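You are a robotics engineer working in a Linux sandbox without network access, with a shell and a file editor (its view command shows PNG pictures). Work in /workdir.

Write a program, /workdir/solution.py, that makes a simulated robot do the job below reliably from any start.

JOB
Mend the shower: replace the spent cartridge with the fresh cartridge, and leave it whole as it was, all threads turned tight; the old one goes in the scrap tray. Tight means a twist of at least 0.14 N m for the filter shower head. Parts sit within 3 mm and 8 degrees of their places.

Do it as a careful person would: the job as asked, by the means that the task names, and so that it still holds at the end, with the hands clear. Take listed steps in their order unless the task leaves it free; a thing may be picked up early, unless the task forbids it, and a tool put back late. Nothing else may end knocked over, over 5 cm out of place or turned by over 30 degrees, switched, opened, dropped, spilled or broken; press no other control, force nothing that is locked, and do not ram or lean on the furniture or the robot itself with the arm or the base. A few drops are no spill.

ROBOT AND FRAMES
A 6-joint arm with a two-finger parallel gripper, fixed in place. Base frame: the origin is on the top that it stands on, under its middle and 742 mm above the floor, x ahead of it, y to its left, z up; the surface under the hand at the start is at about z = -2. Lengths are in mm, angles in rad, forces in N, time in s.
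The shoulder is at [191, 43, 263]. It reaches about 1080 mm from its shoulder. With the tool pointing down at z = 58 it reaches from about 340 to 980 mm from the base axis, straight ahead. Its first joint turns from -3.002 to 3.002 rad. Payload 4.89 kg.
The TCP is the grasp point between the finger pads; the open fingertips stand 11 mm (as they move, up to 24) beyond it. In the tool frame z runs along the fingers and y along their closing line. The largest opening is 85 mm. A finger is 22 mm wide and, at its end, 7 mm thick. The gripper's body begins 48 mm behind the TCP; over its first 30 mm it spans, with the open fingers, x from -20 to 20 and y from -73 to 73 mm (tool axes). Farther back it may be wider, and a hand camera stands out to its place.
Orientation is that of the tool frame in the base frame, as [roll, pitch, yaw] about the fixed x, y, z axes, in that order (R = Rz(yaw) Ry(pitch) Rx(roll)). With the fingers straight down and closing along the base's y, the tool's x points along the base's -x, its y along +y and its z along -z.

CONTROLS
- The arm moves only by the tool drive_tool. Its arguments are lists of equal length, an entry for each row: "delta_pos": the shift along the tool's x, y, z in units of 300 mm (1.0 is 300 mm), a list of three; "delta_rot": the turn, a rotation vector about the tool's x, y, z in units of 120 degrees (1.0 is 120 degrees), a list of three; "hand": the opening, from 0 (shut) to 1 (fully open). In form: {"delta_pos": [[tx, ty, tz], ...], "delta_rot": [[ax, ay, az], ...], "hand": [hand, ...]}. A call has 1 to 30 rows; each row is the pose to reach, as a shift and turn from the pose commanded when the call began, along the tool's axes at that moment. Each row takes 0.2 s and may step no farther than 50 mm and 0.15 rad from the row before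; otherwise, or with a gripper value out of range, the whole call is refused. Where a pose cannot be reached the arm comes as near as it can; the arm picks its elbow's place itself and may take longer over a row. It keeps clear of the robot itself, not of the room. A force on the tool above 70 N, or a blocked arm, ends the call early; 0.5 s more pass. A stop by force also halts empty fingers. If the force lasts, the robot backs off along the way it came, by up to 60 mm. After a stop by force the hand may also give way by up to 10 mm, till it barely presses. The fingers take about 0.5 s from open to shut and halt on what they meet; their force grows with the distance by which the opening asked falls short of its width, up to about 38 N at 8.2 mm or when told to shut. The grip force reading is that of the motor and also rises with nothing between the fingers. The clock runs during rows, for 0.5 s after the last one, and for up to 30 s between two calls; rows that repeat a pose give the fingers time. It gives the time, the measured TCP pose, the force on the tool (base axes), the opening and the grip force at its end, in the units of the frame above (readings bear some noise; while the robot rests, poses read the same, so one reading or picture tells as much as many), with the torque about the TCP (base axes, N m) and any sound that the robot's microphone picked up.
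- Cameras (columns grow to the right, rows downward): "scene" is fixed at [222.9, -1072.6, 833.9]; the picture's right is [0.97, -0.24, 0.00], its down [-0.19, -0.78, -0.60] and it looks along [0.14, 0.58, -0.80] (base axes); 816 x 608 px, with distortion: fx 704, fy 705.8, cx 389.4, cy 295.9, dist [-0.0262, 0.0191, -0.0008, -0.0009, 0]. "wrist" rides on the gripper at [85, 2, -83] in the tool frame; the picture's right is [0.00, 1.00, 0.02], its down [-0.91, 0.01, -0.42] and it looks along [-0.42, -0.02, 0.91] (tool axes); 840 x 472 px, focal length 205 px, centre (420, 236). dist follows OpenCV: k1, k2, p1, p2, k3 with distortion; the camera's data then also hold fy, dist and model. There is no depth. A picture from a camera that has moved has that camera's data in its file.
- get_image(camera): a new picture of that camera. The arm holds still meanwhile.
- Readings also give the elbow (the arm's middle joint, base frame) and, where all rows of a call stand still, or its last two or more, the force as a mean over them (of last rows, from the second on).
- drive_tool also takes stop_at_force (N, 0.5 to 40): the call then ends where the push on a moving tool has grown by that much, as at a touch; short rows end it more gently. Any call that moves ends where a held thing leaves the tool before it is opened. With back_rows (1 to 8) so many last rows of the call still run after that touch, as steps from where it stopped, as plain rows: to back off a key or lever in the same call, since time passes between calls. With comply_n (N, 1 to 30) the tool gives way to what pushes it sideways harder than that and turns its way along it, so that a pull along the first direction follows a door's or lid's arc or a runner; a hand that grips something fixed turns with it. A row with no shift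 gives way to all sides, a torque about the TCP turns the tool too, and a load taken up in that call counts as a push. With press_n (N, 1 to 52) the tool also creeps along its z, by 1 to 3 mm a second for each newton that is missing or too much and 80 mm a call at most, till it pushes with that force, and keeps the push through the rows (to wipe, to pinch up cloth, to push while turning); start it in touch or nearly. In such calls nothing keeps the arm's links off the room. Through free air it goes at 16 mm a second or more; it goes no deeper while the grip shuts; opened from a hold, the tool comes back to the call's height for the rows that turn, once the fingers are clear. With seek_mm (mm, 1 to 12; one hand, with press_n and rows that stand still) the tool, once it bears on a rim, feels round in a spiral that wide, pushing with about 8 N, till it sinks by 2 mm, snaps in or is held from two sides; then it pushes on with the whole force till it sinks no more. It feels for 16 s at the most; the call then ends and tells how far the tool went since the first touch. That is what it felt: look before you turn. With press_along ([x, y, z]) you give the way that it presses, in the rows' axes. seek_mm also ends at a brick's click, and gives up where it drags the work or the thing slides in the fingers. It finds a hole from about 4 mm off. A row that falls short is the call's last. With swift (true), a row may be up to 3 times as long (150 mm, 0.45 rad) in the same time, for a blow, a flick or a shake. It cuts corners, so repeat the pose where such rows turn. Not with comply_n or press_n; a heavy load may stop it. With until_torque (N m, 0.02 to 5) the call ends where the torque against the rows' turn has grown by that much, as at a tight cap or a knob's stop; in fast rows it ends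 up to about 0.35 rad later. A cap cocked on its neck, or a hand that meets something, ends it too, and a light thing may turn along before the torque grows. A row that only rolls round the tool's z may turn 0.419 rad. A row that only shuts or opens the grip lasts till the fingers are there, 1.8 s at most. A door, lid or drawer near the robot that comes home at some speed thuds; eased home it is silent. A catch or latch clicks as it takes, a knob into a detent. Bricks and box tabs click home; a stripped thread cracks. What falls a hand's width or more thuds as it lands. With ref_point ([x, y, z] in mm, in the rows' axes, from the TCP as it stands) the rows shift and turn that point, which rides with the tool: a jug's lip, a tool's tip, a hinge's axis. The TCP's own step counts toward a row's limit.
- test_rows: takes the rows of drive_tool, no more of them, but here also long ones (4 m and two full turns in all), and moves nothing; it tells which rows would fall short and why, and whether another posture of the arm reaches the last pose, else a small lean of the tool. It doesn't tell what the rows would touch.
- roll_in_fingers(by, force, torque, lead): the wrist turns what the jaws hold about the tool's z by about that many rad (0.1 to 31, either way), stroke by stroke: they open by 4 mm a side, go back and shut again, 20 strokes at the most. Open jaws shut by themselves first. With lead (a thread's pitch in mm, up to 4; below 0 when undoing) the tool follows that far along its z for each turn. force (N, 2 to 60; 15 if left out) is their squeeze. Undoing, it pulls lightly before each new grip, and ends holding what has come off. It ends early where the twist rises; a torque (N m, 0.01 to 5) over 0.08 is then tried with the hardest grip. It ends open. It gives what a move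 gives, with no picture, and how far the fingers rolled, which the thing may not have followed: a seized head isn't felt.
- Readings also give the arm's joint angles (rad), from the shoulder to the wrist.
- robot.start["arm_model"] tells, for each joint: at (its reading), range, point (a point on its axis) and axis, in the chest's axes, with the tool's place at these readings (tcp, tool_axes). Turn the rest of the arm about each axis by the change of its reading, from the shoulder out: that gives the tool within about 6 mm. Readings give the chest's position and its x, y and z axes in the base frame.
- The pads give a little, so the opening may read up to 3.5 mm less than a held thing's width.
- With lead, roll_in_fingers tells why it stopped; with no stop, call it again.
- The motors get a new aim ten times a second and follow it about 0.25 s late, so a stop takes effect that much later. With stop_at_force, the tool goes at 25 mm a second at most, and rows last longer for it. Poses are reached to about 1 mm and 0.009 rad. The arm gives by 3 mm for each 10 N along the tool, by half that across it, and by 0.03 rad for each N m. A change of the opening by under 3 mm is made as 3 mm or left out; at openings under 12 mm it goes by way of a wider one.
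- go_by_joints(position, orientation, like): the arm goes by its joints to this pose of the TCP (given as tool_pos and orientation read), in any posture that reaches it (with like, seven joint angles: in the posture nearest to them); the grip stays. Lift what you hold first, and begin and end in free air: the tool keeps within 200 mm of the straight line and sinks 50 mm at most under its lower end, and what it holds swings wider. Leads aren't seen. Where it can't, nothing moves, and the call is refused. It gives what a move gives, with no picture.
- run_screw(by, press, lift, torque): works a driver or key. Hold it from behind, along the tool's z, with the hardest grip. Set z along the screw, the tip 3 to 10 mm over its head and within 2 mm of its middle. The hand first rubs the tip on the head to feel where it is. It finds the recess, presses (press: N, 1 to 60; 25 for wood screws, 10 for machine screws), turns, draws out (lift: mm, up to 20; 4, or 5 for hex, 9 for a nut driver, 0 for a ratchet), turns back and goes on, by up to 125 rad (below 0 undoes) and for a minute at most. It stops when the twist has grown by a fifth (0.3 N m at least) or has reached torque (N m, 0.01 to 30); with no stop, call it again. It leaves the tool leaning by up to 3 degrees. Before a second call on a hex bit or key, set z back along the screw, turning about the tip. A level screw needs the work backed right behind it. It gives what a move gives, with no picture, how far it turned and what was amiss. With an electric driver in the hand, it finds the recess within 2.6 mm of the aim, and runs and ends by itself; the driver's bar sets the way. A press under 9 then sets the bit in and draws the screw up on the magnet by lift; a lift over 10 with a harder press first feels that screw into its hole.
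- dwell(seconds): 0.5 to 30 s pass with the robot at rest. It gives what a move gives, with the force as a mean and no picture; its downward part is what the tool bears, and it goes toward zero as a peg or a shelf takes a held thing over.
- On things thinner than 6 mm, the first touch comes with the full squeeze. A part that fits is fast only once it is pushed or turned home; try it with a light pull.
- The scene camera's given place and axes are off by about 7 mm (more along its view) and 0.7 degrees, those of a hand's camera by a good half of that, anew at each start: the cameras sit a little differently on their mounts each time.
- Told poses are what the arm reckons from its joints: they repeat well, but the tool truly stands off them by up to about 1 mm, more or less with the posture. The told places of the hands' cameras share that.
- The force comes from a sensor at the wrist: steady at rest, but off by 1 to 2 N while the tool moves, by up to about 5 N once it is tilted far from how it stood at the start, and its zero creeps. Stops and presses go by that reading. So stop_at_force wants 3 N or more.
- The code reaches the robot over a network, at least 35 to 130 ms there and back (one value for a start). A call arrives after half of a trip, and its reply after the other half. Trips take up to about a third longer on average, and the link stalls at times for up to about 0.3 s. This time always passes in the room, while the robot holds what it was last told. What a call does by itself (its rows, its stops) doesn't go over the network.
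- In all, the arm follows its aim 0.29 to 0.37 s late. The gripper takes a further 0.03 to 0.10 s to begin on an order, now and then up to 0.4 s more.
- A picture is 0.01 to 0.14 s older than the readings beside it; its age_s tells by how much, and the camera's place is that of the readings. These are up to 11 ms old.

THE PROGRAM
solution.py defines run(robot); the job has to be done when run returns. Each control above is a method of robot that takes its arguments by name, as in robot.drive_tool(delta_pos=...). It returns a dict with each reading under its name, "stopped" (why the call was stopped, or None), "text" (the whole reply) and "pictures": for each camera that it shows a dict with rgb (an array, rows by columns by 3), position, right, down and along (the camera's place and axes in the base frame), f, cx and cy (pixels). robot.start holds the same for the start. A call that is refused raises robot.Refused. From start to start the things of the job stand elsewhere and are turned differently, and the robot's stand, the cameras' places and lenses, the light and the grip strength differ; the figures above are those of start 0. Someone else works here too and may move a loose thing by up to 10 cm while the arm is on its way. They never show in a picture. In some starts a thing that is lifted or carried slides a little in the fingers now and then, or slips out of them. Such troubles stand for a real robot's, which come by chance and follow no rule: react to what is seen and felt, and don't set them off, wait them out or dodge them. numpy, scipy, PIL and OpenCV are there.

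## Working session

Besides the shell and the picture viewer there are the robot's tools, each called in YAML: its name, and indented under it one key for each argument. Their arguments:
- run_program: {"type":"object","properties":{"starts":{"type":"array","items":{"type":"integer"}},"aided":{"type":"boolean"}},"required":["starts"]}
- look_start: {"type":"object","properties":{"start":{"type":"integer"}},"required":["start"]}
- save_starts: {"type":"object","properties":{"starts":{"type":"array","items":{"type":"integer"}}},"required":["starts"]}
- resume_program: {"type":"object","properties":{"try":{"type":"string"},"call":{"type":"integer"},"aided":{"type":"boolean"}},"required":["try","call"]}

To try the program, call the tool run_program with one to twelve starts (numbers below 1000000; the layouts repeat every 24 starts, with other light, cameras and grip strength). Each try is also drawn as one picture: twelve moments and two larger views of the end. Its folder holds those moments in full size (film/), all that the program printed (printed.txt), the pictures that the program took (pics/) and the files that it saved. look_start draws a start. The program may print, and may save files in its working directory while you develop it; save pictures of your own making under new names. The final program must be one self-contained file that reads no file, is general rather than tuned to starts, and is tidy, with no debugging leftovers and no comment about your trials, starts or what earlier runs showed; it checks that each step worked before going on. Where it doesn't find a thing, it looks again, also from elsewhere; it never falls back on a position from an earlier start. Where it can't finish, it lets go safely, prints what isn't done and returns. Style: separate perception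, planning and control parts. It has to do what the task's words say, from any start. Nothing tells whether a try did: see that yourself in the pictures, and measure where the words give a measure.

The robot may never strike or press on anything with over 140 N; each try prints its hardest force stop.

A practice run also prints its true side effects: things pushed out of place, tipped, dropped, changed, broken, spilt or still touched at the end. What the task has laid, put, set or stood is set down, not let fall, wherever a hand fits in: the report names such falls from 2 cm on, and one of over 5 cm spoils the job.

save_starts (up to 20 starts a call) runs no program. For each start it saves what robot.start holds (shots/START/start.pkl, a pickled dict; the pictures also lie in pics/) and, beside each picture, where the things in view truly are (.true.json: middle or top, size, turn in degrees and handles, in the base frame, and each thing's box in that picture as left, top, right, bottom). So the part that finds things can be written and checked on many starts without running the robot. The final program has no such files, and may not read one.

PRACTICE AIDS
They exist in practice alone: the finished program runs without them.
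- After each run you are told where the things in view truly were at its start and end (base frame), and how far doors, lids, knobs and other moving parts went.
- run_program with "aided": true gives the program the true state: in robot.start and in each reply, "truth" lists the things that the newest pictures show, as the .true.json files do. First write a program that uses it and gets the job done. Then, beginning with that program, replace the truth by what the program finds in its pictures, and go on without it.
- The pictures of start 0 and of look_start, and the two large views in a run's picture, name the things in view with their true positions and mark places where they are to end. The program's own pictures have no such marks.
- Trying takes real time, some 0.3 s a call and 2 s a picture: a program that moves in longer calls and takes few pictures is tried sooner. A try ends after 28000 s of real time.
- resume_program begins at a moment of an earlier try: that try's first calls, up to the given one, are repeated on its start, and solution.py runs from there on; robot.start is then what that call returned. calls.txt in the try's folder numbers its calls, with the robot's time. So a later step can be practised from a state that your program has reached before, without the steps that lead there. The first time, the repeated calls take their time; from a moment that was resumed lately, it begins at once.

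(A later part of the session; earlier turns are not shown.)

```bash
cd /workdir && cat src/35_fit.py src/40_scene.py
```

```text
def edge_offsets(view, pixels, normals, reach):
    """How far along each normal the nearest clear edge lies, and how clear it is."""
    steps = np.arange(-reach - 1, reach + 1.01, 0.25)
    colours = np.sqrt(sample(view.smooth, pixels[:, None] + normals[:, None] * steps[:, None]) + 4)
    slope = ndimage.gaussian_filter1d(colours, 2.0, axis=1, order=1, mode="nearest") * 4
    strength = np.linalg.norm(slope, axis=2)
    left, middle, right = strength[:, :-2], strength[:, 1:-1], strength[:, 2:]
    steps = steps[1:-1]
    merit = np.minimum(middle, 1.0) * np.exp(-(steps / reach) ** 2)
    merit *= (middle > left) & (middle >= right) & (np.abs(steps) <= reach)
    best = (np.arange(len(pixels)), merit.argmax(axis=1))
    between = 0.5 * (left[best] - right[best]) / np.minimum(left[best] - 2 * middle[best] + right[best], -1e-9)
    clarity = np.clip((middle[best] - 0.15) / 0.45, 0, 1) * (merit[best] > 0)
    return steps[best[1]] + 0.25 * np.clip(between, -1, 1), clarity


def match_edges(shape, pose, scale, view, reach):
    """The shape's edge points in a picture: (points, found pixels, normals, clarity)."""
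    points, tangents = shape.edges(pose.inverse().apply(view.camera.p) / scale)
    pixels = view.project(pose.apply(scale * points))
    seen = view.unhidden(pixels)
    points, tangents, pixels = points[seen], tangents[seen], pixels[seen]
    if len(points) < 8:
        return None
    normals = unit(view.project(pose.apply(scale * (points + 0.1 * tangents))) - pixels)[:, ::-1] * [1, -1]
    offsets, clarity = edge_offsets(view, pixels, normals, reach)
    return points, pixels + normals * offsets[:, None], normals, clarity


@dataclass(frozen=True)
class Sighting:
    """Where a part is, its size against the usual one, and the share of its edges that agree."""
    pose: Pose
    scale: float
    support: float = 0.0


def fit_edges(shape, guess, views, slack, frame=None, reaches=(4, 3, 2, 1.5)):
    """Move a shape till its edges lie on those in the pictures.

    slack gives the doubt in the guess: shifts along and turns about the axes of frame, and scale.
    """
    frame = frame or upright(guess.pose.p)
    slack = np.asarray(slack, float)
    free = slack > 0
    in_frame = frame.inverse() @ guess.pose

    def placed(x):
        change = np.zeros(7)
        change[free] = x * slack[free]
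        return frame @ Pose(change[:3], turn(change[3:6])) @ in_frame, guess.scale + change[6]

    def misses(x, matches):
        pose, scale = placed(x)
        return np.concatenate([np.sum((view.project(pose.apply(scale * points)) - found) * normals, axis=1)
                               for view, (points, found, normals, _) in matches])

    x = np.zeros(free.sum())
    for reach in reaches:
        matches = [(view, match_edges(shape, *placed(x), view, reach)) for view in views]
        matches = [(view, match) for view, match in matches if match is not None]
        if not matches:
            return replace(guess, support=0.0)
        clarity = np.concatenate([match[3] for _, match in matches])
        for _ in range(4):
            miss = misses(x, matches)
            slopes = np.column_stack([misses(x + 0.01 * e, matches) - miss for e in np.eye(len(x))]) / 0.01
            weighted = slopes.T * clarity / (1 + (miss / (0.35 * reach)) ** 2) ** 2
            x = x - np.linalg.solve(weighted @ slopes + np.eye(len(x)), weighted @ miss + x)
    support = np.mean((clarity > 0.1) & (np.abs(misses(x, matches)) < 0.8))
    return Sighting(*placed(x), float(support))


def level_grid(centre, reach, cell):
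    steps = np.arange(-reach, reach + cell / 2, cell)
    return centre + np.stack(np.meshgrid(steps, steps, [0.0]), axis=-1)[:, :, 0]


def mat_level(views, mat_tone, rough):
    """The mat's top, from the height at which its outline agrees between the pictures."""
    outlines = []
    for view in views:
        mat = grow(shrink(like_mat(view.tone, mat_tone), 2), 2)
        outline = mat & ~shrink(mat, 1)
        pixels = pixels_of(outline & ~grow(view.hidden > 0, 4))
        pixels = pixels[np.abs(rough.depth_of(view.on_level(pixels, rough.centre[2]))) < 45]
        outlines.append((pixels[::3], cv2.distanceTransform((~outline).astype(np.uint8), cv2.DIST_L2, 5)))

    def disagreement(z):
        points = np.vstack([view.on_level(pixels, z) for view, (pixels, _) in zip(views, outlines)])
        return sum(np.minimum(sample(distance, view.project(points)), 2.0).sum()
                   for view, (_, distance) in zip(views, outlines))

    return min(rough.centre[2] + np.arange(-70.0, 71.0), key=disagreement) + MAT_THICKNESS / 2


def count_votes(views, masks, points):
    """For each point, in how many pictures it lies in the mask, and in how many it shows at all."""
    votes, shown = np.zeros(points.shape[:-1]), np.zeros(points.shape[:-1])
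    for view, mask in zip(views, masks):
        pixels = view.project(points)
        seen = view.unhidden(pixels)
        votes += seen * sample(mask.astype(np.float32), pixels)
        shown += seen
    return votes, shown


class Bench:
    """What stays put: the mat, the low things on it, the clamp's plate and the leaflet."""

    CELL = 4.0

    def __init__(self, views, points, rough):
        tones = [found[2] for found in map(find_tray_on_mat, views) if found]
        if not tones:
            raise Trouble("the mat with the scrap tray is not seen")
        self.tone = np.median(tones, axis=0)
        self.level = mat_level(views, self.tone, rough)
        self.grid = level_grid(at_height(rough.centre, self.level), 720, self.CELL)
        votes, shown = count_votes(views, [like_mat(view.tone, self.tone) for view in views], self.grid)
        mat = blobs(grow(shrink((votes >= 2) & (votes > 0.6 * shown), 3), 3), 4000)
        if not mat:
            raise Trouble("the mat's outline is not seen")
        self.mat = Rectangle.around(self.grid[mat[0]])
        clutter = grow(shrink((votes < 1.7) & (self.mat.depth_of(self.grid) > 8), 1), 1)
        self._room = (ndimage.distance_transform_edt(~clutter) * self.CELL).astype(np.float32)
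        self.plate = self._find_plate(views)
        self.leaflet = self._find_leaflet(points)

    def _find_plate(self, views):
        grid = level_grid(self.mat.centre + PLATE_LEVEL * UP, 400, 2.0)
        votes, shown = count_votes(views, [view.colour("teal", self.tone) for view in views], grid)
        teal = (votes > 1.4) & (votes > 0.3 * shown) & (self.mat.depth_of(grid) > -10)
        for blob in blobs(grow(shrink(teal, 1), 5), 1000):
            plate = Rectangle.around(grid[blob & teal])
            if 125 < plate.length < 165 and 90 < plate.width < 122:
                return plate
        raise Trouble("the clamp's plate is not seen")

    def _find_leaflet(self, points):
        """A frame on the mat's edge before the leaflet's middle, with y toward it."""
        best = []
        for yaw in (self.mat.yaw, self.mat.yaw + np.pi):
            edge = upright(self.mat.centre, yaw) @ upright([0.0, self.mat.width / 2, 0.0])
            x, y, z = edge.inverse().apply(points).T
            on_sheet = x[(z > 20) & (z < LEAFLET_HEIGHT) & (np.abs(y - 30 - z / 2) < 40) & (np.abs(x) < 400)]
            if len(on_sheet) > max(len(best), 10):
                best, leaflet = on_sheet, edge @ upright([np.percentile(on_sheet, [2, 98]).mean(), 0.0, 0.0])
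        if not len(best):
            raise Trouble("the leaflet is not seen")
        return leaflet

    def room(self, points):
        """How far the points are from the nearest thing that was seen on the mat."""
        return sample(self._room, (np.asarray(points) - self.grid[0, 0])[..., :2] / self.CELL)

    def ground(self, points):
        """The points, brought to the level of the table, mat or plate under them."""
        z = (self.level - MAT_THICKNESS * (self.mat.depth_of(points) < 0)
             + PLATE_LEVEL * (self.plate.depth_of(points) > 0))
        return np.concatenate([points[..., :2], np.asarray(z)[..., None]], axis=-1)


def middle_of(shape, pose):
    return upright(pose.apply(shape.height / 2 * UP), yaw_of(pose.R[:, 1]) - np.pi / 2)


def resting_slack(shape, pose):
    """The doubt in the pose of a part at rest, in the frame of middle_of."""
    lying = abs(pose.axis[2]) < 0.9
    return [4, 4, 1.5, 0.1 * (lying and not shape.round), 0.05 * lying, 0.2 * (lying or not shape.round), 0]


class Scene:
    """The bench, the size of the kit, and where the tray and each loose part were last seen."""

    def __init__(self, bench, head_views):
        self.bench = bench
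        self.scale = 1.0
        head = self._find_mounted_head(head_views)
        self.scale = head.scale
        self.handle = at_height(head.pose.p, bench.level)
        self.parts = {HEAD: head.pose}
        self.tray = None

    def _find_mounted_head(self, views):
        foot = at_height(self.bench.plate.centre, self.bench.level + SEAT_LEVELS[HEAD] + 2)
        yaws = np.radians(np.arange(0, 180, 7.5))
        yaw = max(yaws, key=lambda y: sum(self.likeness(view, HEAD, upright(foot, y + flip))[0]
                                          for view in views for flip in (0, np.pi)))
        fits = [fit_edges(HEAD, Sighting(upright(foot + 100 * (scale - 1) * UP, yaw + flip), scale), views,
                          [3, 3, 4, 0, 0, 0.2, 0.03], reaches=(7, 5, 3, 2, 1.5))
                for flip in (0, np.pi) for scale in (0.98, 1.03)]
        head = max(fits, key=lambda fit: fit.support)
        if head.support < 0.55:
            raise Trouble("the head is not seen on the handle")
        return head

    def over_handle(self, level, yaw=0.0):
        return upright(self.handle + self.scale * level * UP, yaw)

    def seat(self, shape):
        return self.over_handle(SEAT_LEVELS[shape])

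    def on_handle(self, pose):
        return apart(pose.p, self.handle) < 6 and pose.tilt < 0.2

    def skin(self, shape, pose):
        return pose.apply(self.scale * shape.skin[::5])

    def note_tray(self, view):
        """Look for the scrap tray's rim; tells whether the picture shows it."""
        red = view.colour("red", self.bench.tone) > 0.5
        red[red] = self.bench.mat.depth_of(view.on_level(pixels_of(red), self.bench.level)) > 0
        patches = blobs(grow(shrink(red, 3), 3), 300)[:3]
        for patch in patches + [a | b for a, b in combinations(patches, 2)]:
            tray = Rectangle.around(view.on_level(pixels_of(patch), self.bench.level + TRAY_RIM_LEVEL))
            if 125 < tray.length < 195 and 108 < tray.width < 170:
                self.tray = tray
                return True
        return False

    def is_bare(self, view, spot, radius):
        """Whether nothing but mat shows round a spot."""
        points = level_grid(at_height(spot, self.bench.level), radius, 3.0)
        votes, shown = count_votes([view], [like_mat(view.tone, self.bench.tone)], points[apart(points, spot) < radius])
        return votes.sum() >= 0.9 * shown.sum()

    def likeness(self, view, shape, pose, shifts=np.zeros((1, 3))):
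        """For each shift of the pose: how well the colours fit the shape, and end where it ends."""
        eye = pose.inverse().apply(view.camera.p) / self.scale

        def share(points, colour):
            pixels = view.project(pose.apply(self.scale * points) + shifts[:, None])
            return sample(view.colour(colour, self.bench.tone), pixels).mean(axis=1)

        fronts = [(shape.front(eye, colour), colour) for colour in shape.marks]
        shares = [share(points, colour) for points, colour in fronts if len(points) > 3]
        return np.prod(shares, axis=0) ** (1 / max(len(shares), 1)) - 0.7 * share(shape.halo(eye), shape.marks[-1])

    def confirm(self, shape, guess, views):
        """The sighting of a part that rests at or close to a guessed pose, or None."""
        if shape in (FRESH, SPENT) and self.on_handle(guess):
            shape = shape.sunk_by(MOUTH_LEVEL - SEAT_LEVELS[shape] + 2)
        seen = fit_edges(shape, Sighting(guess, self.scale), views, resting_slack(shape, guess), middle_of(shape, guess))
        colours = np.mean([self.likeness(view, shape, seen.pose)[0] for view in views])
        return replace(seen, support=seen.support + 0.5 * colours) if seen.support > 0.5 and colours > 0.2 else None

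    def search(self, shape, views, centre, reach, tilts=(0.0,)):
        """The best sighting of a part that rests at one of these tilts within reach of centre, or None."""
        bench = self.bench
        tile = level_grid(np.zeros(3), 18, 3.0).reshape(-1, 3)
        places = bench.ground(level_grid(centre, 36 * np.ceil(reach / 36), 36.0).reshape(-1, 3))
        places = places[bench.mat.depth_of(places) > (-150 if any(tilts) else -30)]
        places = places[bench.leaflet.inverse().apply(places)[:, 1] < 45]
        guesses = []
        for view, tilt, place in product(views, tilts, places):
            middle = middle_of(shape, shape.resting(place, self.scale, 0.0, tilt)).p
            if sample(view.colour(shape.marks[-1], bench.tone), view.project(middle + tile)).sum() < 3:
                continue
            for yaw in np.linspace(0, 2 * np.pi, 1 if shape.round and abs(np.sin(tilt)) < 0.1 else 20, endpoint=False):
                pose = shape.resting(place, self.scale, yaw, tilt)
                scores = self.likeness(view, shape, pose, tile)
                if scores.max() > 0.2:
                    guesses.append((scores.max(), pose.shifted(tile[scores.argmax()])))
        guesses.sort(key=lambda guess: -guess[0])
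        sightings = filter(None, (self.confirm(shape, pose, views) for _, pose in guesses[:10]))
        return max(sightings, key=lambda seen: seen.support, default=None)

    def find(self, shape, views, expected, reach):
        """A part's pose: where it is expected, on its seat, or standing or lying within reach; or None."""
        seen = (self.confirm(shape, expected, views)
                or self.search(shape, views, expected.p, reach)
                or self.confirm(shape, self.seat(shape), views)
                or self.search(shape, views, expected.p, reach, shape.rests[1:]))
        return seen and seen.pose

    def in_hand(self, shape, hold, view):
        """How a part sits in the fingers now, if it sat at hold before."""
        frame = Pose(view.tool.apply([0.0, 0.0, 12.0]), view.tool.R)
        kept = fit_edges(shape, Sighting(view.tool @ hold, self.scale), [view], [0.3, 0.3, 0.3, 0.005, 0.005, 0, 0], frame, (2, 1.5))
        slid = max((fit_edges(shape, Sighting(view.tool @ hold.raised(by), self.scale), [view],
                              [3, 0.3, 4, 0.005, 0.15, 0, 0], frame, (6, 4, 3, 2, 1.5)) for by in (0, 4, 8)),
                   key=lambda fit: fit.support)
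        best = slid if slid.support > kept.support + 0.08 else kept
        now = view.tool.inverse() @ best.pose
        moved = np.linalg.norm(self.skin(shape, now) - self.skin(shape, hold), axis=1).max()
        return now if best.support > 0.55 and moved > 2.0 else hold
```

```bash
cd /workdir && cat src/50_kin.py src/55_plan.py src/70_arm.py
```

```text
# ======================================================================================
# Planning
# ======================================================================================

class Kinematics:
    """The arm's model, to tell ahead which poses it reaches and how it stands there."""

    def __init__(self, start):
        model = start["arm_model"]
        chest = Pose(np.array(start["chest position"], float), np.array(start["chest axes"], float).T)
        self.used = [i for i, axis in enumerate(model["axis"]) if np.linalg.norm(axis) > 0.5]
        self.zero = np.array(model["at"])[self.used]
        self.limits = np.array(model["range"])[self.used] + np.outer(JOINT_MARGINS, [1, -1])
        self.points = chest.apply(np.array(model["point"])[self.used])
        self.axes = unit(np.array(model["axis"])[self.used] @ chest.R.T)
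        self.tool = chest @ Pose(np.array(model["tcp"], float), turn(rotvec_of(np.array(model["tool_axes"]).T)))
        self.base = at_height(self.points[0], 0.0)

    def _forward(self, joints):
        """The tool's pose, and a point and the direction of each joint's axis."""
        motion, lines = upright(np.zeros(3)), []
        for point, axis, rotation in zip(self.points, self.axes, turn(self.axes * (joints - self.zero)[:, None])):
            lines.append((motion.apply(point), motion.R @ axis))
            motion = motion @ Pose(point - rotation @ point, rotation)
        return (motion @ self.tool, *np.array(lines).transpose(1, 0, 2))

    def solve(self, pose):
        """Joint angles that come nearest to a pose in the starting posture, and whether they will do."""
        joints = self.zero.copy()
        joints[0] += wrap(yaw_of(pose.p - self.base) - yaw_of(self.tool.p - self.base))
        joints[-1] += wrap(self._forward(joints)[0].yaw - pose.yaw)
        for _ in range(20):
            now, points, axes = self._forward(joints)
            error = np.r_[pose.p - now.p, 300 * rotvec_of(pose.R @ now.R.T)]
            arrived = np.abs(error).max() < 0.2
            if arrived:
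                break
            jacobian = np.hstack([np.cross(axes, now.p - points), 300 * axes]).T
            step = np.linalg.solve(jacobian.T @ jacobian + 25 * np.eye(6), jacobian.T @ error)
            joints = joints + step * min(1.0, 0.4 / np.abs(step).max())
            joints[:-1] = np.clip(joints, *self.limits.T)[:-1]
        joints[-1] = wrap(joints[-1])
        return joints, arrived and self.limits[-1, 0] < joints[-1] < self.limits[-1, 1]

    def reaches(self, *poses):
        return all(self.solve(pose)[1] for pose in poses)

    def underside(self, joints):
        """Points under and beside the forearm and the wrist."""
        chain = self._forward(joints)[1][2:]
        spine = np.vstack([np.linspace(a, b, 7) for a, b in zip(chain, chain[1:])])
        around = np.array([[0, 0, -60], [55, 0, -35], [-55, 0, -35], [0, 55, -35], [0, -55, -35]])
        return (spine[:, None] + around).reshape(-1, 3)

    def outward(self, point):
        return unit(at_height(point - self.base, 0.0))

    def within_reach(self, pose):
        """The pose, drawn toward the base as far as it takes to reach it."""
        for distance in range(0, 400, 10):
            nearer = pose.shifted(-distance * self.outward(pose.p))
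            if self.reaches(nearer):
                return nearer
        raise Trouble("a place is out of the arm's reach")

    def easy_yaw(self, point):
        """The tool's yaw at which the last joint is in the middle of its range."""
        yaw = yaw_of(-self.outward(point))
        return yaw + self.solve(self.within_reach(Pose(np.asarray(point, float), pointing_down(yaw))))[0][-1]

    def path(self, start, goal, step):
        """Poses from start to goal, on an arc round the base, that keep the last joint in its range."""
        swing = turn_onto(start.axis, goal.axis)
        roll = rotvec_of((swing @ start.R).T @ goal.R)[2]
        change = self.solve(goal)[0] - self.solve(start)[0]
        roll += 2 * np.pi * np.round((change[-1] - change[0] - roll) / (2 * np.pi))
        bearing = yaw_of(start.p - self.base)
        sweep = wrap(yaw_of(goal.p - self.base) - bearing)
        first, last = (np.array([apart(pose.p, self.base), pose.p[2]]) for pose in (start, goal))
        length = np.hypot(np.linalg.norm(last - first), sweep * max(first[0], last[0]))
        count = int(max(length / step, np.hypot(np.linalg.norm(rotvec_of(swing)), roll) / 0.14)) + 1
        poses = []
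        for share in np.arange(1, count + 1) / count:
            radius, z = first + share * (last - first)
            poses.append(Pose(self.base + radius * heading(bearing + share * sweep) + z * UP,
                              turn(share * rotvec_of(swing)) @ start.R @ turn(share * roll * UP)))
        return poses

    def survey_poses(self, mat):
        """Poses high over the mat that differ enough in roll, place and lean to calibrate the camera."""
        middle = mat.centre + SURVEY_LEVEL * UP
        yaw = self.easy_yaw(middle)
        poses = self.poses_round(middle)
        for along in (heading(mat.yaw), -heading(mat.yaw)):
            poses.append(Pose(middle + 170 * along, pointing_down(yaw)))
            poses.append(Pose(middle + 60 * along, turn_onto(UP, unit(UP + 0.45 * along)) @ pointing_down(yaw)))
        return [self.within_reach(pose) for pose in poses]

    def poses_round(self, point):
        """Poses at a point with the camera on four sides of it."""
        yaw = self.easy_yaw(point)
        return [self.within_reach(Pose(point, pointing_down(yaw + roll))) for roll in (2.4, 0.8, -2.4, -0.8)]


@dataclass(frozen=True)
class Grip:
    """How a part is held: at which level on it, how far beyond the TCP, and with which openings."""
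    level: float
    depth: float
    width: float
    spare: float
    squeeze: float


GRIPS = {FRESH: Grip(74.0, 16.0, 22.4, 20.0, 22.0), SPENT: Grip(74.0, 16.0, 22.4, 20.0, 22.0),
         CAP: Grip(6.5, 19.5, 23.5, 18.0, 3.0), HEAD: Grip(82.2, 5.0, 67.5, 20.0, 67.0)}


@dataclass(frozen=True)
class Load:
    """A part in the fingers; hold is its pose in the tool frame."""
    shape: Shape
    hold: Pose

    @staticmethod
    def taken(shape, part, tool):
        """The load that a part becomes when the fingers shut on it and centre it."""
        seen = tool.inverse() @ part
        contact = seen.apply(GRIPS[shape].level * UP)
        hold = seen.turned(turn_onto(seen.axis, unit(seen.axis * [1, 0, 1])), contact).shifted(-contact * [0, 1, 0])
        if shape.round:
            hold = Pose(hold.p, turn([0.0, np.arctan2(hold.axis[0], hold.axis[2]), 0.0]))
        return Load(shape, hold)

    def tool_for(self, part):
        return part @ self.hold.inverse()

    @property
    def lean(self):
        """The tool's lean, as in pointing_down, when the part is upright."""
        return float(np.arctan2(-self.hold.axis[0], -self.hold.axis[2]))


def hand_points(opening):
    """Points on the fingers, the gripper's body and its fittings, in the tool frame."""
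    tip, inner = finger_reach(opening), opening / 2
    layers = [((-11, 0, 11), (inner, inner + 7), tip), ((-11, 11), (inner + 12,), tip - 18),
              ((-16, 16), (inner, inner + 26), tip - 38), ((-20, 20), (0, 25, 50, 52 + inner / 2), -48),
              ((-40, 0, 40), (0, 35), -78), ((-70, -50), (0, 22), -80), ((68, 85, 102), (0, 27), -70),
              ((115,), (0, 27), -95), ((-70, -45, 0, 45), (0, 45), -130)]
    return np.array([(x, side * y, z) for xs, ys, z in layers for x in xs for y in ys for side in (-1, 1)])


class Planner:
    """Chooses grips, places and ways that the arm reaches and that keep clear of the scene."""

    YAWS = np.radians(np.arange(0, 360, 15))

    def __init__(self, kinematics, scene):
        self.kinematics, self.scene, self.bench = kinematics, scene, scene.bench

    def open_for(self, shape):
        return min(FULL_OPENING, GRIPS[shape].width * self.scene.scale + GRIPS[shape].spare)

    def tops(self, points, margin, stray=0.0, without=None):
        """The height of what stands under each point, grown by margin; loose parts may be off by stray."""
        scene, bench = self.scene, self.bench
        along, beyond, _ = bench.leaflet.inverse().apply(points).T
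        to_handle = apart(points, scene.handle) - margin
        plate_depth = bench.plate.depth_of(points)
        by_leaflet = (np.abs(along) < LEAFLET_WIDTH / 2 + 40 + margin) & (beyond < 300)
        things = [((bench.room(points) < margin + 3) & (plate_depth < -margin - 9), CLUTTER_LEVEL),
                  (plate_depth > -margin, PLATE_LEVEL - 1.5),
                  (to_handle < 42, CLAMP_LEVEL),
                  (to_handle < 19, MOUTH_LEVEL * scene.scale),
                  (by_leaflet & (beyond > 15 - margin), np.minimum(2 * (beyond + margin - 15), LEAFLET_HEIGHT))]
        if scene.tray is not None:
            tray_depth = scene.tray.depth_of(points)
            things[0] = (things[0][0] & (tray_depth < 0), CLUTTER_LEVEL)
            things.append((np.abs(tray_depth - 6) < 10 + margin, TRAY_RIM_LEVEL))
        tops = bench.ground(points)[:, 2]
        for covered, level in things:
            tops = np.where(covered, np.maximum(tops, bench.level + level + margin), tops)
        for shape, pose in scene.parts.items():
            if shape is not without:
                skin = scene.skin(shape, pose)
                near = cdist(points[:, :2], skin[:, :2]) < 5 + margin + stray * (not scene.on_handle(pose))
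                tops = np.maximum(tops, np.where(near, skin[:, 2] + margin, -np.inf).max(axis=1))
        return tops

    def _points(self, tool, joints, opening, load=None):
        points = [tool.apply(hand_points(opening)), self.kinematics.underside(joints)]
        return np.vstack(points + ([self.scene.skin(load.shape, tool @ load.hold)] if load else []))

    def safe_height(self, tool, opening, load=None):
        """The TCP's lowest height over this place at which all is well clear, should things have been moved."""
        points = self._points(tool, self.kinematics.solve(tool)[0], opening, load)
        tops = np.maximum(self.tops(points, 20.0, NUDGE_REACH), self.bench.level + CLUTTER_LEVEL + 10)
        return tool.p[2] + (tops - points[:, 2]).max()

    def route(self, start, goal, opening, load):
        """The corners of a way up, across and down."""
        z = max(start.p[2], goal.p[2])
        for _ in range(2):
            corners = [pose.raised(z - pose.p[2]) for pose in (start, goal)]
            way = corners[:1] + self.kinematics.path(*corners, 25.0)
            z = max(z, *(self.safe_height(pose, opening, load) for pose in way))
        return [pose.raised(z - pose.p[2]) for pose in (start, goal)] + [goal]

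    def _best(self, options, opening, wrist, without=None):
        """Of (tool pose, cost, result), the result whose pose is in reach, clear and least crowded; or None."""
        best, least = None, np.inf
        for tool, cost, result in options:
            if cost >= least:
                continue
            joints, reached = self.kinematics.solve(tool)
            points = self._points(tool, joints, opening)
            if not reached or np.any(points[:, 2] < self.tops(points, 1.0, without=without)):
                continue
            cost += abs(joints[-1] - wrist) + sum(np.sum(points[:, 2] < self.tops(points, margin, without=without))
                                                  for margin in (6.0, 15.0, 30.0))
            if cost < least and self.kinematics.reaches(tool.raised(self.bench.level + 270 - tool.p[2])):
                best, least = result, cost
        return best

    def viewpoints(self, shape, part, wrist):
        """Two poses over a part from which the camera sees it from different sides."""
        place = at_height(middle_of(shape, part).p, self.scene.skin(shape, part)[:, 2].max() + 40)
        easy = self.kinematics.easy_yaw(place)
        place = self.kinematics.within_reach(Pose(at_height(place, self.bench.level + 280), pointing_down(easy))).p * [1, 1, 0] + place * UP
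        rolls = np.arange(-2.7, 2.8, 0.45)
        poses = [Pose(place, pointing_down(easy - roll)) for roll in rolls]
        lifts = np.maximum([self.safe_height(pose, FULL_OPENING) - place[2] for pose in poses], 0)
        sights = [np.linspace(middle_of(shape, part).p, pose.apply([82.0, 0.0, -80.0]), 12)[2:] for pose in poses]
        hidden = [np.sum(sight[:, 2] < self.tops(sight, 6.0, without=shape)) for sight in sights]
        costs = lifts / 20 + 3 * np.array(hidden) + 0.5 * np.abs(rolls - wrist)
        i = int(np.argmin(costs[:-3] + costs[3:]))
        pair = sorted((i, i + 3), key=lambda j: abs(rolls[j] - wrist))
        return [poses[j].raised(lifts[i:i + 4].max()) for j in pair]

    def lookouts(self, near):
        """Poses from which the camera covers the mat, the nearest first."""
        mat = self.bench.mat
        places = [near] + sorted((mat.centre + along * heading(mat.yaw) for along in (-240, -80, 80, 240)),
                                 key=lambda place: apart(place, near))
        for place, roll in product(places, (-1.6, 1.6)):
            place = at_height(place, self.bench.level + 170)
            pose = Pose(place, pointing_down(self.kinematics.easy_yaw(place) + roll))
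            pose = self.kinematics.within_reach(pose.raised(110)).raised(-110)
            yield pose.raised(max(0.0, self.safe_height(pose, FULL_OPENING) - place[2]))

    def grip(self, shape, part, wrist, misfit):
        """The tool's pose to take a part; misfit(load) tells how badly a hold suits what comes next."""
        scene, grip = self.scene, GRIPS[shape]
        contact = part.apply(scene.scale * grip.level * UP)
        floor = scene.over_handle(MOUTH_LEVEL + 2).p[2] if scene.on_handle(part) else -np.inf
        floor = max(floor, scene.skin(shape, part)[:, 2].min()) + 2
        side = middle_of(shape, part).yaw
        yaws = self.YAWS if shape.round and abs(part.axis[2]) > 0.9 else (side, side + np.pi)
        options = []
        for lean, yaw in product(np.radians([0, -12, 12, -25, 25, -37, 37, -46, -55]), yaws):
            tool = Pose(contact, pointing_down(yaw, lean)) @ upright(-grip.depth * UP)
            tips = tool.apply([[x, 0.0, finger_reach(grip.width)] for x in (-11, 11)])
            tool = tool.raised(max(0.0, floor - tips[:, 2].min()))
            options.append((tool, misfit(Load.taken(shape, part, tool)), tool))
        tool = self._best(sorted(options, key=lambda option: option[1]), self.open_for(shape), wrist, shape)
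        if tool is None:
            raise Trouble(f"the hand cannot get at the {shape.name}")
        return tool

    def parking(self, load, wrist, shunned):
        """A pose for the load on bare mat, as upright as the hold allows and with room all round."""
        scene, bench = self.scene, self.bench
        spots = bench.ground(bench.grid[::4, ::4].reshape(-1, 3))
        spots = spots[(bench.mat.depth_of(spots) > 45) & (bench.room(spots) > 35)]
        others = [scene.handle] + [middle_of(*item).p for item in scene.parts.items()] + shunned
        room = np.minimum(bench.room(spots), -scene.tray.depth_of(spots))
        radius = apart(spots, self.kinematics.base)
        merit = (2 * np.minimum(room, 60) + np.minimum(cdist(spots[:, :2], np.array(others)[:, :2]).min(axis=1), 140)
                 + 0.5 * np.minimum(bench.mat.depth_of(spots), 80) - 0.15 * apart(spots, scene.handle)
                 + 0.5 * np.minimum(-bench.leaflet.inverse().apply(spots)[:, 1], 130)
                 - 0.5 * np.abs(radius - np.clip(radius, 450, 830)))
        order = np.argsort(-merit)[:120:4]
        for tilt in (0.0, 0.45, np.pi / 2) if load.shape is CAP else (0.0,):
            for i in order:
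                poses = [load.shape.resting(spots[i], scene.scale, yaw, tilt) for yaw in self.YAWS]
                pose = self._best([(load.tool_for(pose), self._awkwardness(load, pose), pose) for pose in poses],
                                  self.open_for(load.shape), wrist)
                if pose is not None:
                    return pose
        raise Trouble(f"there is no room to put the {load.shape.name} down")

    def _awkwardness(self, load, pose):
        """A cost for parking a part so that it cannot be taken from both of its sides."""
        if load.shape.round:
            return 0.0
        return 10.0 * (abs(wrap(pose.yaw - self.kinematics.easy_yaw(pose.p + 100 * UP), np.pi)) < 0.6)

    def in_tray(self, load, wrist):
        """A pose for the load in the tray: lying, with its gripped end just off the floor, else standing."""
        tray = self.scene.tray
        middle = at_height(tray.centre, self.bench.level + TRAY_FLOOR_LEVEL)
        for tilt in (np.radians(82) * np.sign(load.lean), 0.0):
            options = []
            for inward, yaw in product((0, 15, 30), self.YAWS):
                pose = load.shape.resting(middle - inward * self.kinematics.outward(middle), self.scene.scale, yaw, tilt)
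                gap = tray.depth_of(self.scene.skin(load.shape, pose)).min()
                if gap > 16:
                    options.append((load.tool_for(pose), 30.0 - min(gap, 30.0), pose))
            pose = self._best(options, self.open_for(load.shape), wrist)
            if pose is not None:
                return pose
        raise Trouble("the hand cannot get into the scrap tray")


# ======================================================================================
# Control
# ======================================================================================

class Arm:
    """Moves in the base frame, on top of the robot's rows in the tool frame."""

    def __init__(self, robot):
        self.robot = robot
        self.kinematics = Kinematics(robot.start)
        self.asked_opening = FULL_OPENING
        self._note(robot.start)

    def _note(self, reply):
        self.pose = Pose(np.array(reply["tool_pos"], float),
                         Rotation.from_euler("xyz", reply["orientation"]).as_matrix())
        self.wrist = float(reply["joint angles"][-1])
        self.twist = float(reply["wrist_torque"][2])
        self.opening = float(reply["opening"])
        self.stopped = reply["stopped"]

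    def picture(self, camera="wrist"):
        return View(self.robot.get_image(camera=camera)["pictures"][camera], self.pose)

    def _rows(self, shifts, turns, **options):
        try:
            reply = self.robot.drive_tool(delta_pos=(np.asarray(shifts, float) / 300).tolist(),
                                          delta_rot=(np.asarray(turns, float) / np.radians(120)).tolist(),
                                          hand=[self.asked_opening / FULL_OPENING] * len(shifts), **options)
        except self.robot.Refused as refusal:
            raise Trouble(f"a move was refused ({refusal})") from refusal
        self._note(reply)
        if any(key.startswith("out of reach") for key in reply):
            raise Trouble("a move fell short")

    def rest(self, rows=2, **options):
        self._rows(np.zeros((rows, 3)), np.zeros((rows, 3)), **options)

    def set_opening(self, opening):
        opening = float(np.clip(opening, 0, FULL_OPENING))
        if opening != self.asked_opening:
            self.asked_opening = opening
            self.rest(3)

    def roll(self, angle, advance=0.0, step=0.4, **options):
        """Turn about the tool's z while going along it by advance."""
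        share = np.linspace(0, 1, int(abs(angle) / step) + 2)[1:, None]
        self._rows(share * advance * UP, share * angle * UP, **options)

    def _follow(self, poses, **options):
        """Go through the poses; tells whether the tool was stopped on the way."""
        origin = self.pose
        for first in range(0, len(poses), 21):
            rows = [origin.inverse() @ pose for pose in poses[first:first + 21]]
            self._rows([row.p for row in rows], [rotvec_of(row.R) for row in rows], **options)
            if self.stopped:
                return True
            origin = origin @ rows[-1]
        return False

    def move(self, *corners, step=40.0):
        """A move through free air."""
        poses, last = [], self.pose
        for corner in corners:
            poses += self.kinematics.path(last, corner, step) + [corner]
            last = corner
        if self._follow(poses + [last]):
            raise Trouble(f"a move was cut short ({self.stopped})")

    def settle(self, goal, point=np.zeros(3)):
        """A short move through free air, corrected till a point that rides with the tool is in place."""
        for _ in range(3):
            miss = self.pose.apply(point) - goal.apply(point)
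            if np.linalg.norm(miss * [1, 1, 0.5]) < 0.55 and np.linalg.norm(rotvec_of(goal.R.T @ self.pose.R)) < 0.012:
                break
            self.move(goal, step=20.0)

    def feel(self, goal, force=4.0, step=1.2):
        """A slow move that ends at a touch; tells whether there was one."""
        return self._follow(self.kinematics.path(self.pose, goal, step), stop_at_force=force)
```

```bash
cd /workdir && cat src/75_hands.py src/90_job.py
```

```text
class Handler:
    """Looks for parts, picks them up, carries them and sets them down."""

    def __init__(self, arm):
        self.arm = arm
        self.load = None
        self.correction = self.scene = self.planner = None

    def look(self):
        return self.arm.picture().mount(self.correction, self.arm.opening)

    def _pictures_from(self, poses):
        views = []
        for pose in poses:
            self.arm.move(pose)
            views.append(self.arm.picture())
        return views

    def _find_mat(self):
        arm, kinematics = self.arm, self.arm.kinematics
        start = arm.pose
        mat = guess_mat(arm.picture("scene"))
        for swing in (0.0, -0.4, 0.4, -0.8, 0.8):
            pose = start.turned(turn(swing * UP), kinematics.base).raised(60)
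            if mat is None and kinematics.reaches(pose):
                mat = guess_mat(self._pictures_from([pose])[0])
        if mat is None:
            raise Trouble("the mat with the shower is not seen")
        over = at_height(mat.centre, max(start.p[2], mat.centre[2] + SURVEY_LEVEL))
        for roll in (0.0, 1.2, -1.2):
            pose = kinematics.within_reach(Pose(over, pointing_down(kinematics.easy_yaw(over) + roll)))
            closer = guess_mat(self._pictures_from([pose])[0])
            if closer is not None:
                return closer
        return mat

    def survey(self):
        """Calibrate the wrist camera and map the bench."""
        kinematics = self.arm.kinematics
        rough = self._find_mat()
        views = self._pictures_from(kinematics.survey_poses(rough))
        self.correction, points = calibrate(views)
        bench = Bench([view.mount(self.correction, FULL_OPENING) for view in views], points, rough)
        views += self._pictures_from(kinematics.poses_round(at_height(bench.plate.centre, bench.level + 262)))
        self.correction, points = calibrate(views)
        bench = Bench([view.mount(self.correction, FULL_OPENING) for view in views], points, bench.mat)
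        self.scene = Scene(bench, views[-4:])
        self.planner = Planner(kinematics, self.scene)
        if not any(map(self.scene.note_tray, views)):
            raise Trouble("the scrap tray is not seen")
        sightings = (self.scene.search(FRESH, [view], bench.mat.centre, bench.mat.length / 2) for view in views[::-1])
        fresh = next(filter(None, sightings), None)
        self.scene.parts[FRESH] = fresh.pose if fresh else self._hunt(FRESH, bench.mat.centre)

    def travel(self, goal):
        self.arm.move(*self.planner.route(self.arm.pose, goal, self.arm.opening, self.load))

    def _hunt(self, shape, near):
        for pose in self.planner.lookouts(near):
            self.travel(pose)
            part = self.scene.find(shape, [self.look()], upright(self.scene.bench.ground(pose.p)), 250)
            if part is not None:
                return part
        raise Trouble(f"the {shape.name} is not seen anywhere")

    def locate(self, shape):
        """Measure a part from close by and from two sides; if it is gone, look for it from elsewhere."""
        scene = self.scene
        self.arm.set_opening(FULL_OPENING)
        for _ in range(5):
            expected, views = scene.parts[shape], []
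            for pose in self.planner.viewpoints(shape, expected, self.arm.wrist):
                self.travel(pose)
                views.append(self.look())
            part = scene.find(shape, views, expected, 1.3 * NUDGE_REACH)
            scene.parts[shape] = part or self._hunt(shape, expected.p)
            if part is not None and apart(part.p, expected.p) < 30:
                if scene.on_handle(part):
                    scene.handle = at_height(part.p, scene.bench.level)
                return part
        raise Trouble(f"the {shape.name} is not seen clearly")

    def pick(self, shape, misfit):
        """Grip a part that has just been located."""
        arm, scene, grip = self.arm, self.scene, GRIPS[shape]
        part = scene.parts[shape]
        tool = self.planner.grip(shape, part, arm.wrist, misfit)
        hover = tool.raised(scene.skin(shape, part)[:, 2].max() + 34 - tool.p[2])
        self.travel(hover.raised(15))
        arm.set_opening(self.planner.open_for(shape))
        arm.move(hover)
        seen = scene.confirm(shape, part, [self.look()])
        if seen is None or apart(seen.pose.p, part.p) > 3:
            raise Trouble(f"the {shape.name} is no longer where it was")
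        if arm.feel(tool, force=8.0, step=5.0):
            raise Trouble(f"the fingers met something on their way round the {shape.name}")
        arm.settle(tool)
        self.clasp(shape)
        self.load = Load.taken(shape, scene.parts.pop(shape), arm.pose)

    def clasp(self, shape):
        width = GRIPS[shape].width * self.scene.scale
        self.arm.set_opening(width - GRIPS[shape].squeeze)
        if abs(self.arm.opening - width) > 2.0:
            self.arm.rest()
        if abs(self.arm.opening - width) > 2.0:
            raise Trouble(f"the fingers did not shut on the {shape.name}")

    def lift(self, by):
        if self.arm.feel(self.arm.pose.raised(by), force=25.0, step=5.0):
            raise Trouble(f"the {self.load.shape.name} did not come along ({self.arm.stopped})")

    def carry_over(self, target, gap):
        """Bring the load over a pose, allowing for how it sits in the fingers; returns the view there."""
        self.travel(self.load.tool_for(target.raised(gap + 12)))
        view = self.look()
        self.load = replace(self.load, hold=self.scene.in_hand(self.load.shape, self.load.hold, view))
        view.hide(self.scene.skin(self.load.shape, view.tool @ self.load.hold))
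        return view

    def lower(self, target, gap, beyond=6.0, step=1.2):
        """From gap over a pose, lower the load by feel; returns how far over it the load came to bear, or None."""
        self.arm.settle(self.load.tool_for(target.raised(gap)), self.load.hold.p)
        if self.arm.feel(self.arm.pose.raised(-gap - beyond), step=step):
            return self.height_over(target)
        return None

    def height_over(self, target):
        return (self.arm.pose @ self.load.hold).p[2] - target.p[2]

    def release(self, resting):
        """Let the load go, to come to rest at this pose, and draw the fingers off it."""
        shape, self.load = self.load.shape, None
        self.scene.parts[shape] = resting
        self.arm.set_opening(self.planner.open_for(shape))
        self.arm.move(self.arm.pose.raised(self.scene.skin(shape, resting)[:, 2].max() + 50 - self.arm.pose.p[2]), step=15.0)

    def set_down(self, target):
        if self.lower(target, 8.0, beyond=10.0) is None:
            raise Trouble(f"the {self.load.shape.name} found nothing to stand on")
        shape, middle = self.load.shape, middle_of(self.load.shape, target)
        tilt = min(shape.rests, key=lambda rest: abs(rest - target.tilt))
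        self.release(shape.resting(at_height(middle.p, self.scene.skin(shape, target)[:, 2].min()),
                                   self.scene.scale, middle.yaw, tilt))

    def park(self):
        """Set the load down on a spot of the mat that is seen to be bare."""
        shunned = []
        for _ in range(4):
            target = self.planner.parking(self.load, self.arm.wrist, shunned)
            if self.scene.is_bare(self.carry_over(target, 100.0), target.p, 35.0):
                return self.set_down(target)
            shunned.append(target.p)
        raise Trouble(f"no bare spot is seen for the {self.load.shape.name}")

    def recover(self):
        """After a mishap: note whether the load is still held, and rise into free air."""
        arm = self.arm
        arm.rest()
        if self.load and arm.opening < GRIPS[self.load.shape].width * self.scene.scale - 2.0:
            self.scene.parts[self.load.shape] = upright(self.scene.bench.ground((arm.pose @ self.load.hold).p))
            self.load = None
        if self.load is None:
            arm.set_opening(max(arm.opening + 10, 45.0))
        rise = self.planner.safe_height(arm.pose, arm.opening, self.load) - arm.pose.p[2]
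        if rise > 0:
            arm.feel(arm.pose.raised(rise), force=15.0, step=5.0)


# ======================================================================================
# The job
# ======================================================================================

class Repair:
    """The steps of the repair. Each is repeated till a look or a feel shows that it is done."""

    def __init__(self, arm):
        self.arm = arm
        self.hands = Handler(arm)
        self.scene = None
        self.home_yaw = None

    def survey(self):
        self.hands.survey()
        self.scene = self.hands.scene
        return True

    def _grip_mounted_head(self, head, way):
        """Grip the head on the handle from the side that leaves the wrist most room to turn that way."""
        arm, kinematics = self.arm, self.arm.kinematics
        place = at_height(self.scene.handle, head.p[2] + GRIPS[HEAD].level * self.scene.scale + GRIPS[HEAD].depth)
        sides = [Pose(place, pointing_down(head.yaw + flip)) for flip in (0, np.pi)]
        tool = min(filter(kinematics.reaches, sides), key=lambda side: way * kinematics.solve(side)[0][-1], default=None)
        if tool is None:
            raise Trouble("the head is out of the arm's reach")
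        self.hands.load, self.scene.parts[HEAD] = None, head
        arm.set_opening(FULL_OPENING)
        if np.linalg.norm(arm.pose.p - place) < 8:
            arm.roll(kinematics.solve(tool)[0][-1] - kinematics.solve(arm.pose)[0][-1])
        else:
            self.hands.travel(tool.raised(62))
            if arm.feel(tool, force=8.0, step=5.0):
                raise Trouble("the fingers met something on their way round the head")
        arm.settle(tool)
        self.hands.clasp(HEAD)
        return Load.taken(HEAD, head, arm.pose)

    def _room_to_turn(self, way):
        return self.arm.kinematics.limits[-1, 1] - 0.03 - way * self.arm.wrist

    def unscrew_head(self):
        """Undo the head in strokes that end between the yaws at which it is square to the clamp.

        It comes off a whole number of turns from home, so the last such yaw passed is its home yaw.
        """
        arm, scene = self.arm, self.scene
        square = scene.bench.plate.yaw + np.pi / 2
        head = scene.parts[HEAD]
        for _ in range(12):
            load = self._grip_mounted_head(head, -1)
            angle = self._room_to_turn(-1)
            past_square = (head.yaw + angle - square - 0.55) % np.pi + 0.55
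            angle -= max(0.0, past_square - 2.6)
            arm.roll(-angle, -angle * THREAD_PITCH / (2 * np.pi), step=0.25)
            head = arm.pose @ load.hold
            self.home_yaw = head.yaw - (head.yaw - square) % np.pi
            if not arm.feel(arm.pose.raised(7), force=6.0):
                del scene.parts[HEAD]
                scene.parts.update({CAP: scene.seat(CAP), SPENT: scene.seat(SPENT)})
                self.hands.load = load
                return True
        raise Trouble("the head does not come off")

    def _put_aside(self, shape):
        hands = self.hands
        if hands.load is None:
            if not self.scene.on_handle(hands.locate(shape)):
                return True
            hands.pick(shape, lambda load: 100 * abs(load.lean))
        if self.scene.on_handle(self.arm.pose @ hands.load.hold):
            hands.lift(max(5.0, -hands.height_over(self.scene.over_handle(148.0))))
        hands.park()
        return False

    def put_head_aside(self):
        return self._put_aside(HEAD)

    def put_cap_aside(self):
        return self._put_aside(CAP)

    def scrap_spent_cartridge(self):
        hands, scene = self.hands, self.scene
        if hands.load is None:
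            part = hands.locate(SPENT)
            if scene.tray.depth_of(scene.skin(SPENT, part)).min() > 0:
                return True
            hands.pick(SPENT, lambda load: 100 * abs(load.lean - np.radians(37)))
            if scene.on_handle(part):
                hands.lift(-hands.height_over(scene.over_handle(MOUTH_LEVEL + 8)))
        for _ in range(4):
            tray = scene.tray
            target = hands.planner.in_tray(hands.load, self.arm.wrist)
            scene.note_tray(hands.carry_over(target, 90.0))
            if apart(tray.centre, scene.tray.centre) < 6 and abs(wrap(tray.yaw - scene.tray.yaw, np.pi / 2)) < 0.1:
                hands.set_down(target)
                return False
        raise Trouble("the scrap tray is not seen clearly")

    def _fetch(self, shape, suits=lambda load: True):
        """Take a located part upright from straight above; if it can't be had so, stand it where it can."""
        hands = self.hands
        if hands.load is None:
            hands.pick(shape, lambda load: 200 * abs(load.lean) + 60 * (not suits(load)))
            hands.lift(10.0)
        if abs(hands.load.lean) < 0.15 and suits(hands.load):
            return True
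        hands.park()
        return False

    def _is_seated(self, shape):
        if self.hands.load is not None:
            return False
        part = self.hands.locate(shape)
        return self.scene.on_handle(part) and abs(part.p[2] - self.scene.seat(shape).p[2]) < 4

    def _facing_handle(self, level):
        """The pose for a round load over the handle at which the wrist stands in the middle of its range."""
        target = self.scene.over_handle(level)
        return upright(target.p, self.arm.kinematics.easy_yaw(target.p + 80 * UP) + np.pi)

    def insert_fresh_cartridge(self):
        arm, hands, scene = self.arm, self.hands, self.scene
        if self._is_seated(FRESH):
            return True
        if self._fetch(FRESH):
            mouth, seat = self._facing_handle(MOUTH_LEVEL), self._facing_handle(SEAT_LEVELS[FRESH])
            hands.carry_over(mouth, 6.0)
            if hands.lower(mouth, 6.0, beyond=10.0) is not None:
                arm.rest(press_n=5, seek_mm=4)
            if not arm.feel(arm.pose.raised(7 - hands.height_over(seat)), force=10.0, step=4.0):
                arm.feel(arm.pose.raised(-12))
            if abs(hands.height_over(seat)) > 8:
                raise Trouble("the fresh cartridge did not go into the handle")
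            hands.release(scene.seat(FRESH))
        return False

    def refit_cap(self):
        hands = self.hands
        if self._is_seated(CAP):
            return True
        if self._fetch(CAP):
            seat = self._facing_handle(SEAT_LEVELS[CAP])
            hands.carry_over(seat, 11.0)
            height = hands.lower(seat, 11.0)
            if height is not None and height > 3:
                self.arm.rest(press_n=4, seek_mm=3)
            if hands.height_over(seat) > 3:
                raise Trouble("the sieve cap did not go onto the cartridge")
            hands.release(self.scene.seat(CAP))
        return False

    def screw_head_on(self):
        arm, hands, scene = self.arm, self.hands, self.scene
        start = scene.over_handle(SEAT_LEVELS[HEAD] + 8.5, self.home_yaw + THREAD_LEAD_IN)

        def leaves_room(load):
            joints, reached = arm.kinematics.solve(load.tool_for(start))
            return reached and joints[-1] < 1.5

        if hands.load is None and scene.on_handle(hands.locate(HEAD)):
            return self._drive_home(self._grip_mounted_head(scene.parts[HEAD], 1), 0.0)
        if not self._fetch(HEAD, leaves_room):
            return False
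        hands.carry_over(start, 38.0)
        height = hands.lower(start, 38.0, step=1.6)
        if height is not None and height > 4:
            arm.rest(press_n=5, seek_mm=4)
        if height is None or hands.height_over(start) > 4:
            raise Trouble("the head did not come to sit on its thread")
        load, hands.load = hands.load, None
        return self._drive_home(load, THREAD_TURN - 0.7)

    def _drive_home(self, load, free_turn):
        """Turn the head on: briskly for free_turn, then slowly, and in small steps once it binds."""
        arm, scene = self.arm, self.scene
        binding = 0
        for _ in range(150):
            head = scene.parts[HEAD] = arm.pose @ load.hold
            room = self._room_to_turn(1)
            if room < 0.1:
                load = self._grip_mounted_head(upright(head.p, head.yaw), 1)
            elif binding:
                arm.roll(0.018)
                binding -= 1
                if arm.twist > HOME_TWIST:
                    arm.rest()
                    if arm.twist > 1.5 * TIGHT_TWIST:
                        break
            else:
                angle, step = (min(room, free_turn), 0.2) if free_turn > 0.1 else (room, 0.06)
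                before = arm.wrist
                arm.roll(min(angle, 28 * step), step=step, press_n=5, until_torque=0.12)
                free_turn -= arm.wrist - before
                binding = 40 * bool(arm.stopped)
        else:
            raise Trouble("the head does not come tight")
        arm.set_opening(FULL_OPENING)
        arm.move(arm.pose.raised(70), step=15.0)
        if not self._is_seated(HEAD):
            raise Trouble("the head came tight short of its seat")
        return True

    def _carry_out(self, step):
        mishaps = 0
        for _ in range(14):
            try:
                if step():
                    return
            except Trouble as trouble:
                mishaps += 1
                if mishaps > 5:
                    raise
                print(f"Trying again: {trouble}.")
                if self.scene is not None:
                    self.hands.recover()
        raise Trouble("it did not work out")

    def _withdraw(self):
        """Put down whatever is held, and rise clear of the bench."""
        if self.scene is None:
            return
        try:
            self.hands.recover()
            if self.hands.load is not None:
                self.hands.park()
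            self.arm.move(self.arm.pose.raised(self.scene.bench.level + SURVEY_LEVEL + 30 - self.arm.pose.p[2]))
        except Trouble as trouble:
            print(f"The hand could not withdraw: {trouble}.")

    def run(self):
        steps = [self.survey, self.unscrew_head, self.put_head_aside, self.put_cap_aside, self.scrap_spent_cartridge,
                 self.insert_fresh_cartridge, self.refit_cap, self.screw_head_on]
        for done, step in enumerate(steps):
            try:
                self._carry_out(step)
            except Trouble as trouble:
                undone = ", ".join(step.__name__.replace("_", " ") for step in steps[done:])
                print(f"Stopped because {trouble}. Not done: {undone}.")
                break
        else:
            print("The shower is mended.")
        self._withdraw()


def run(robot):
    Repair(Arm(robot)).run()
```

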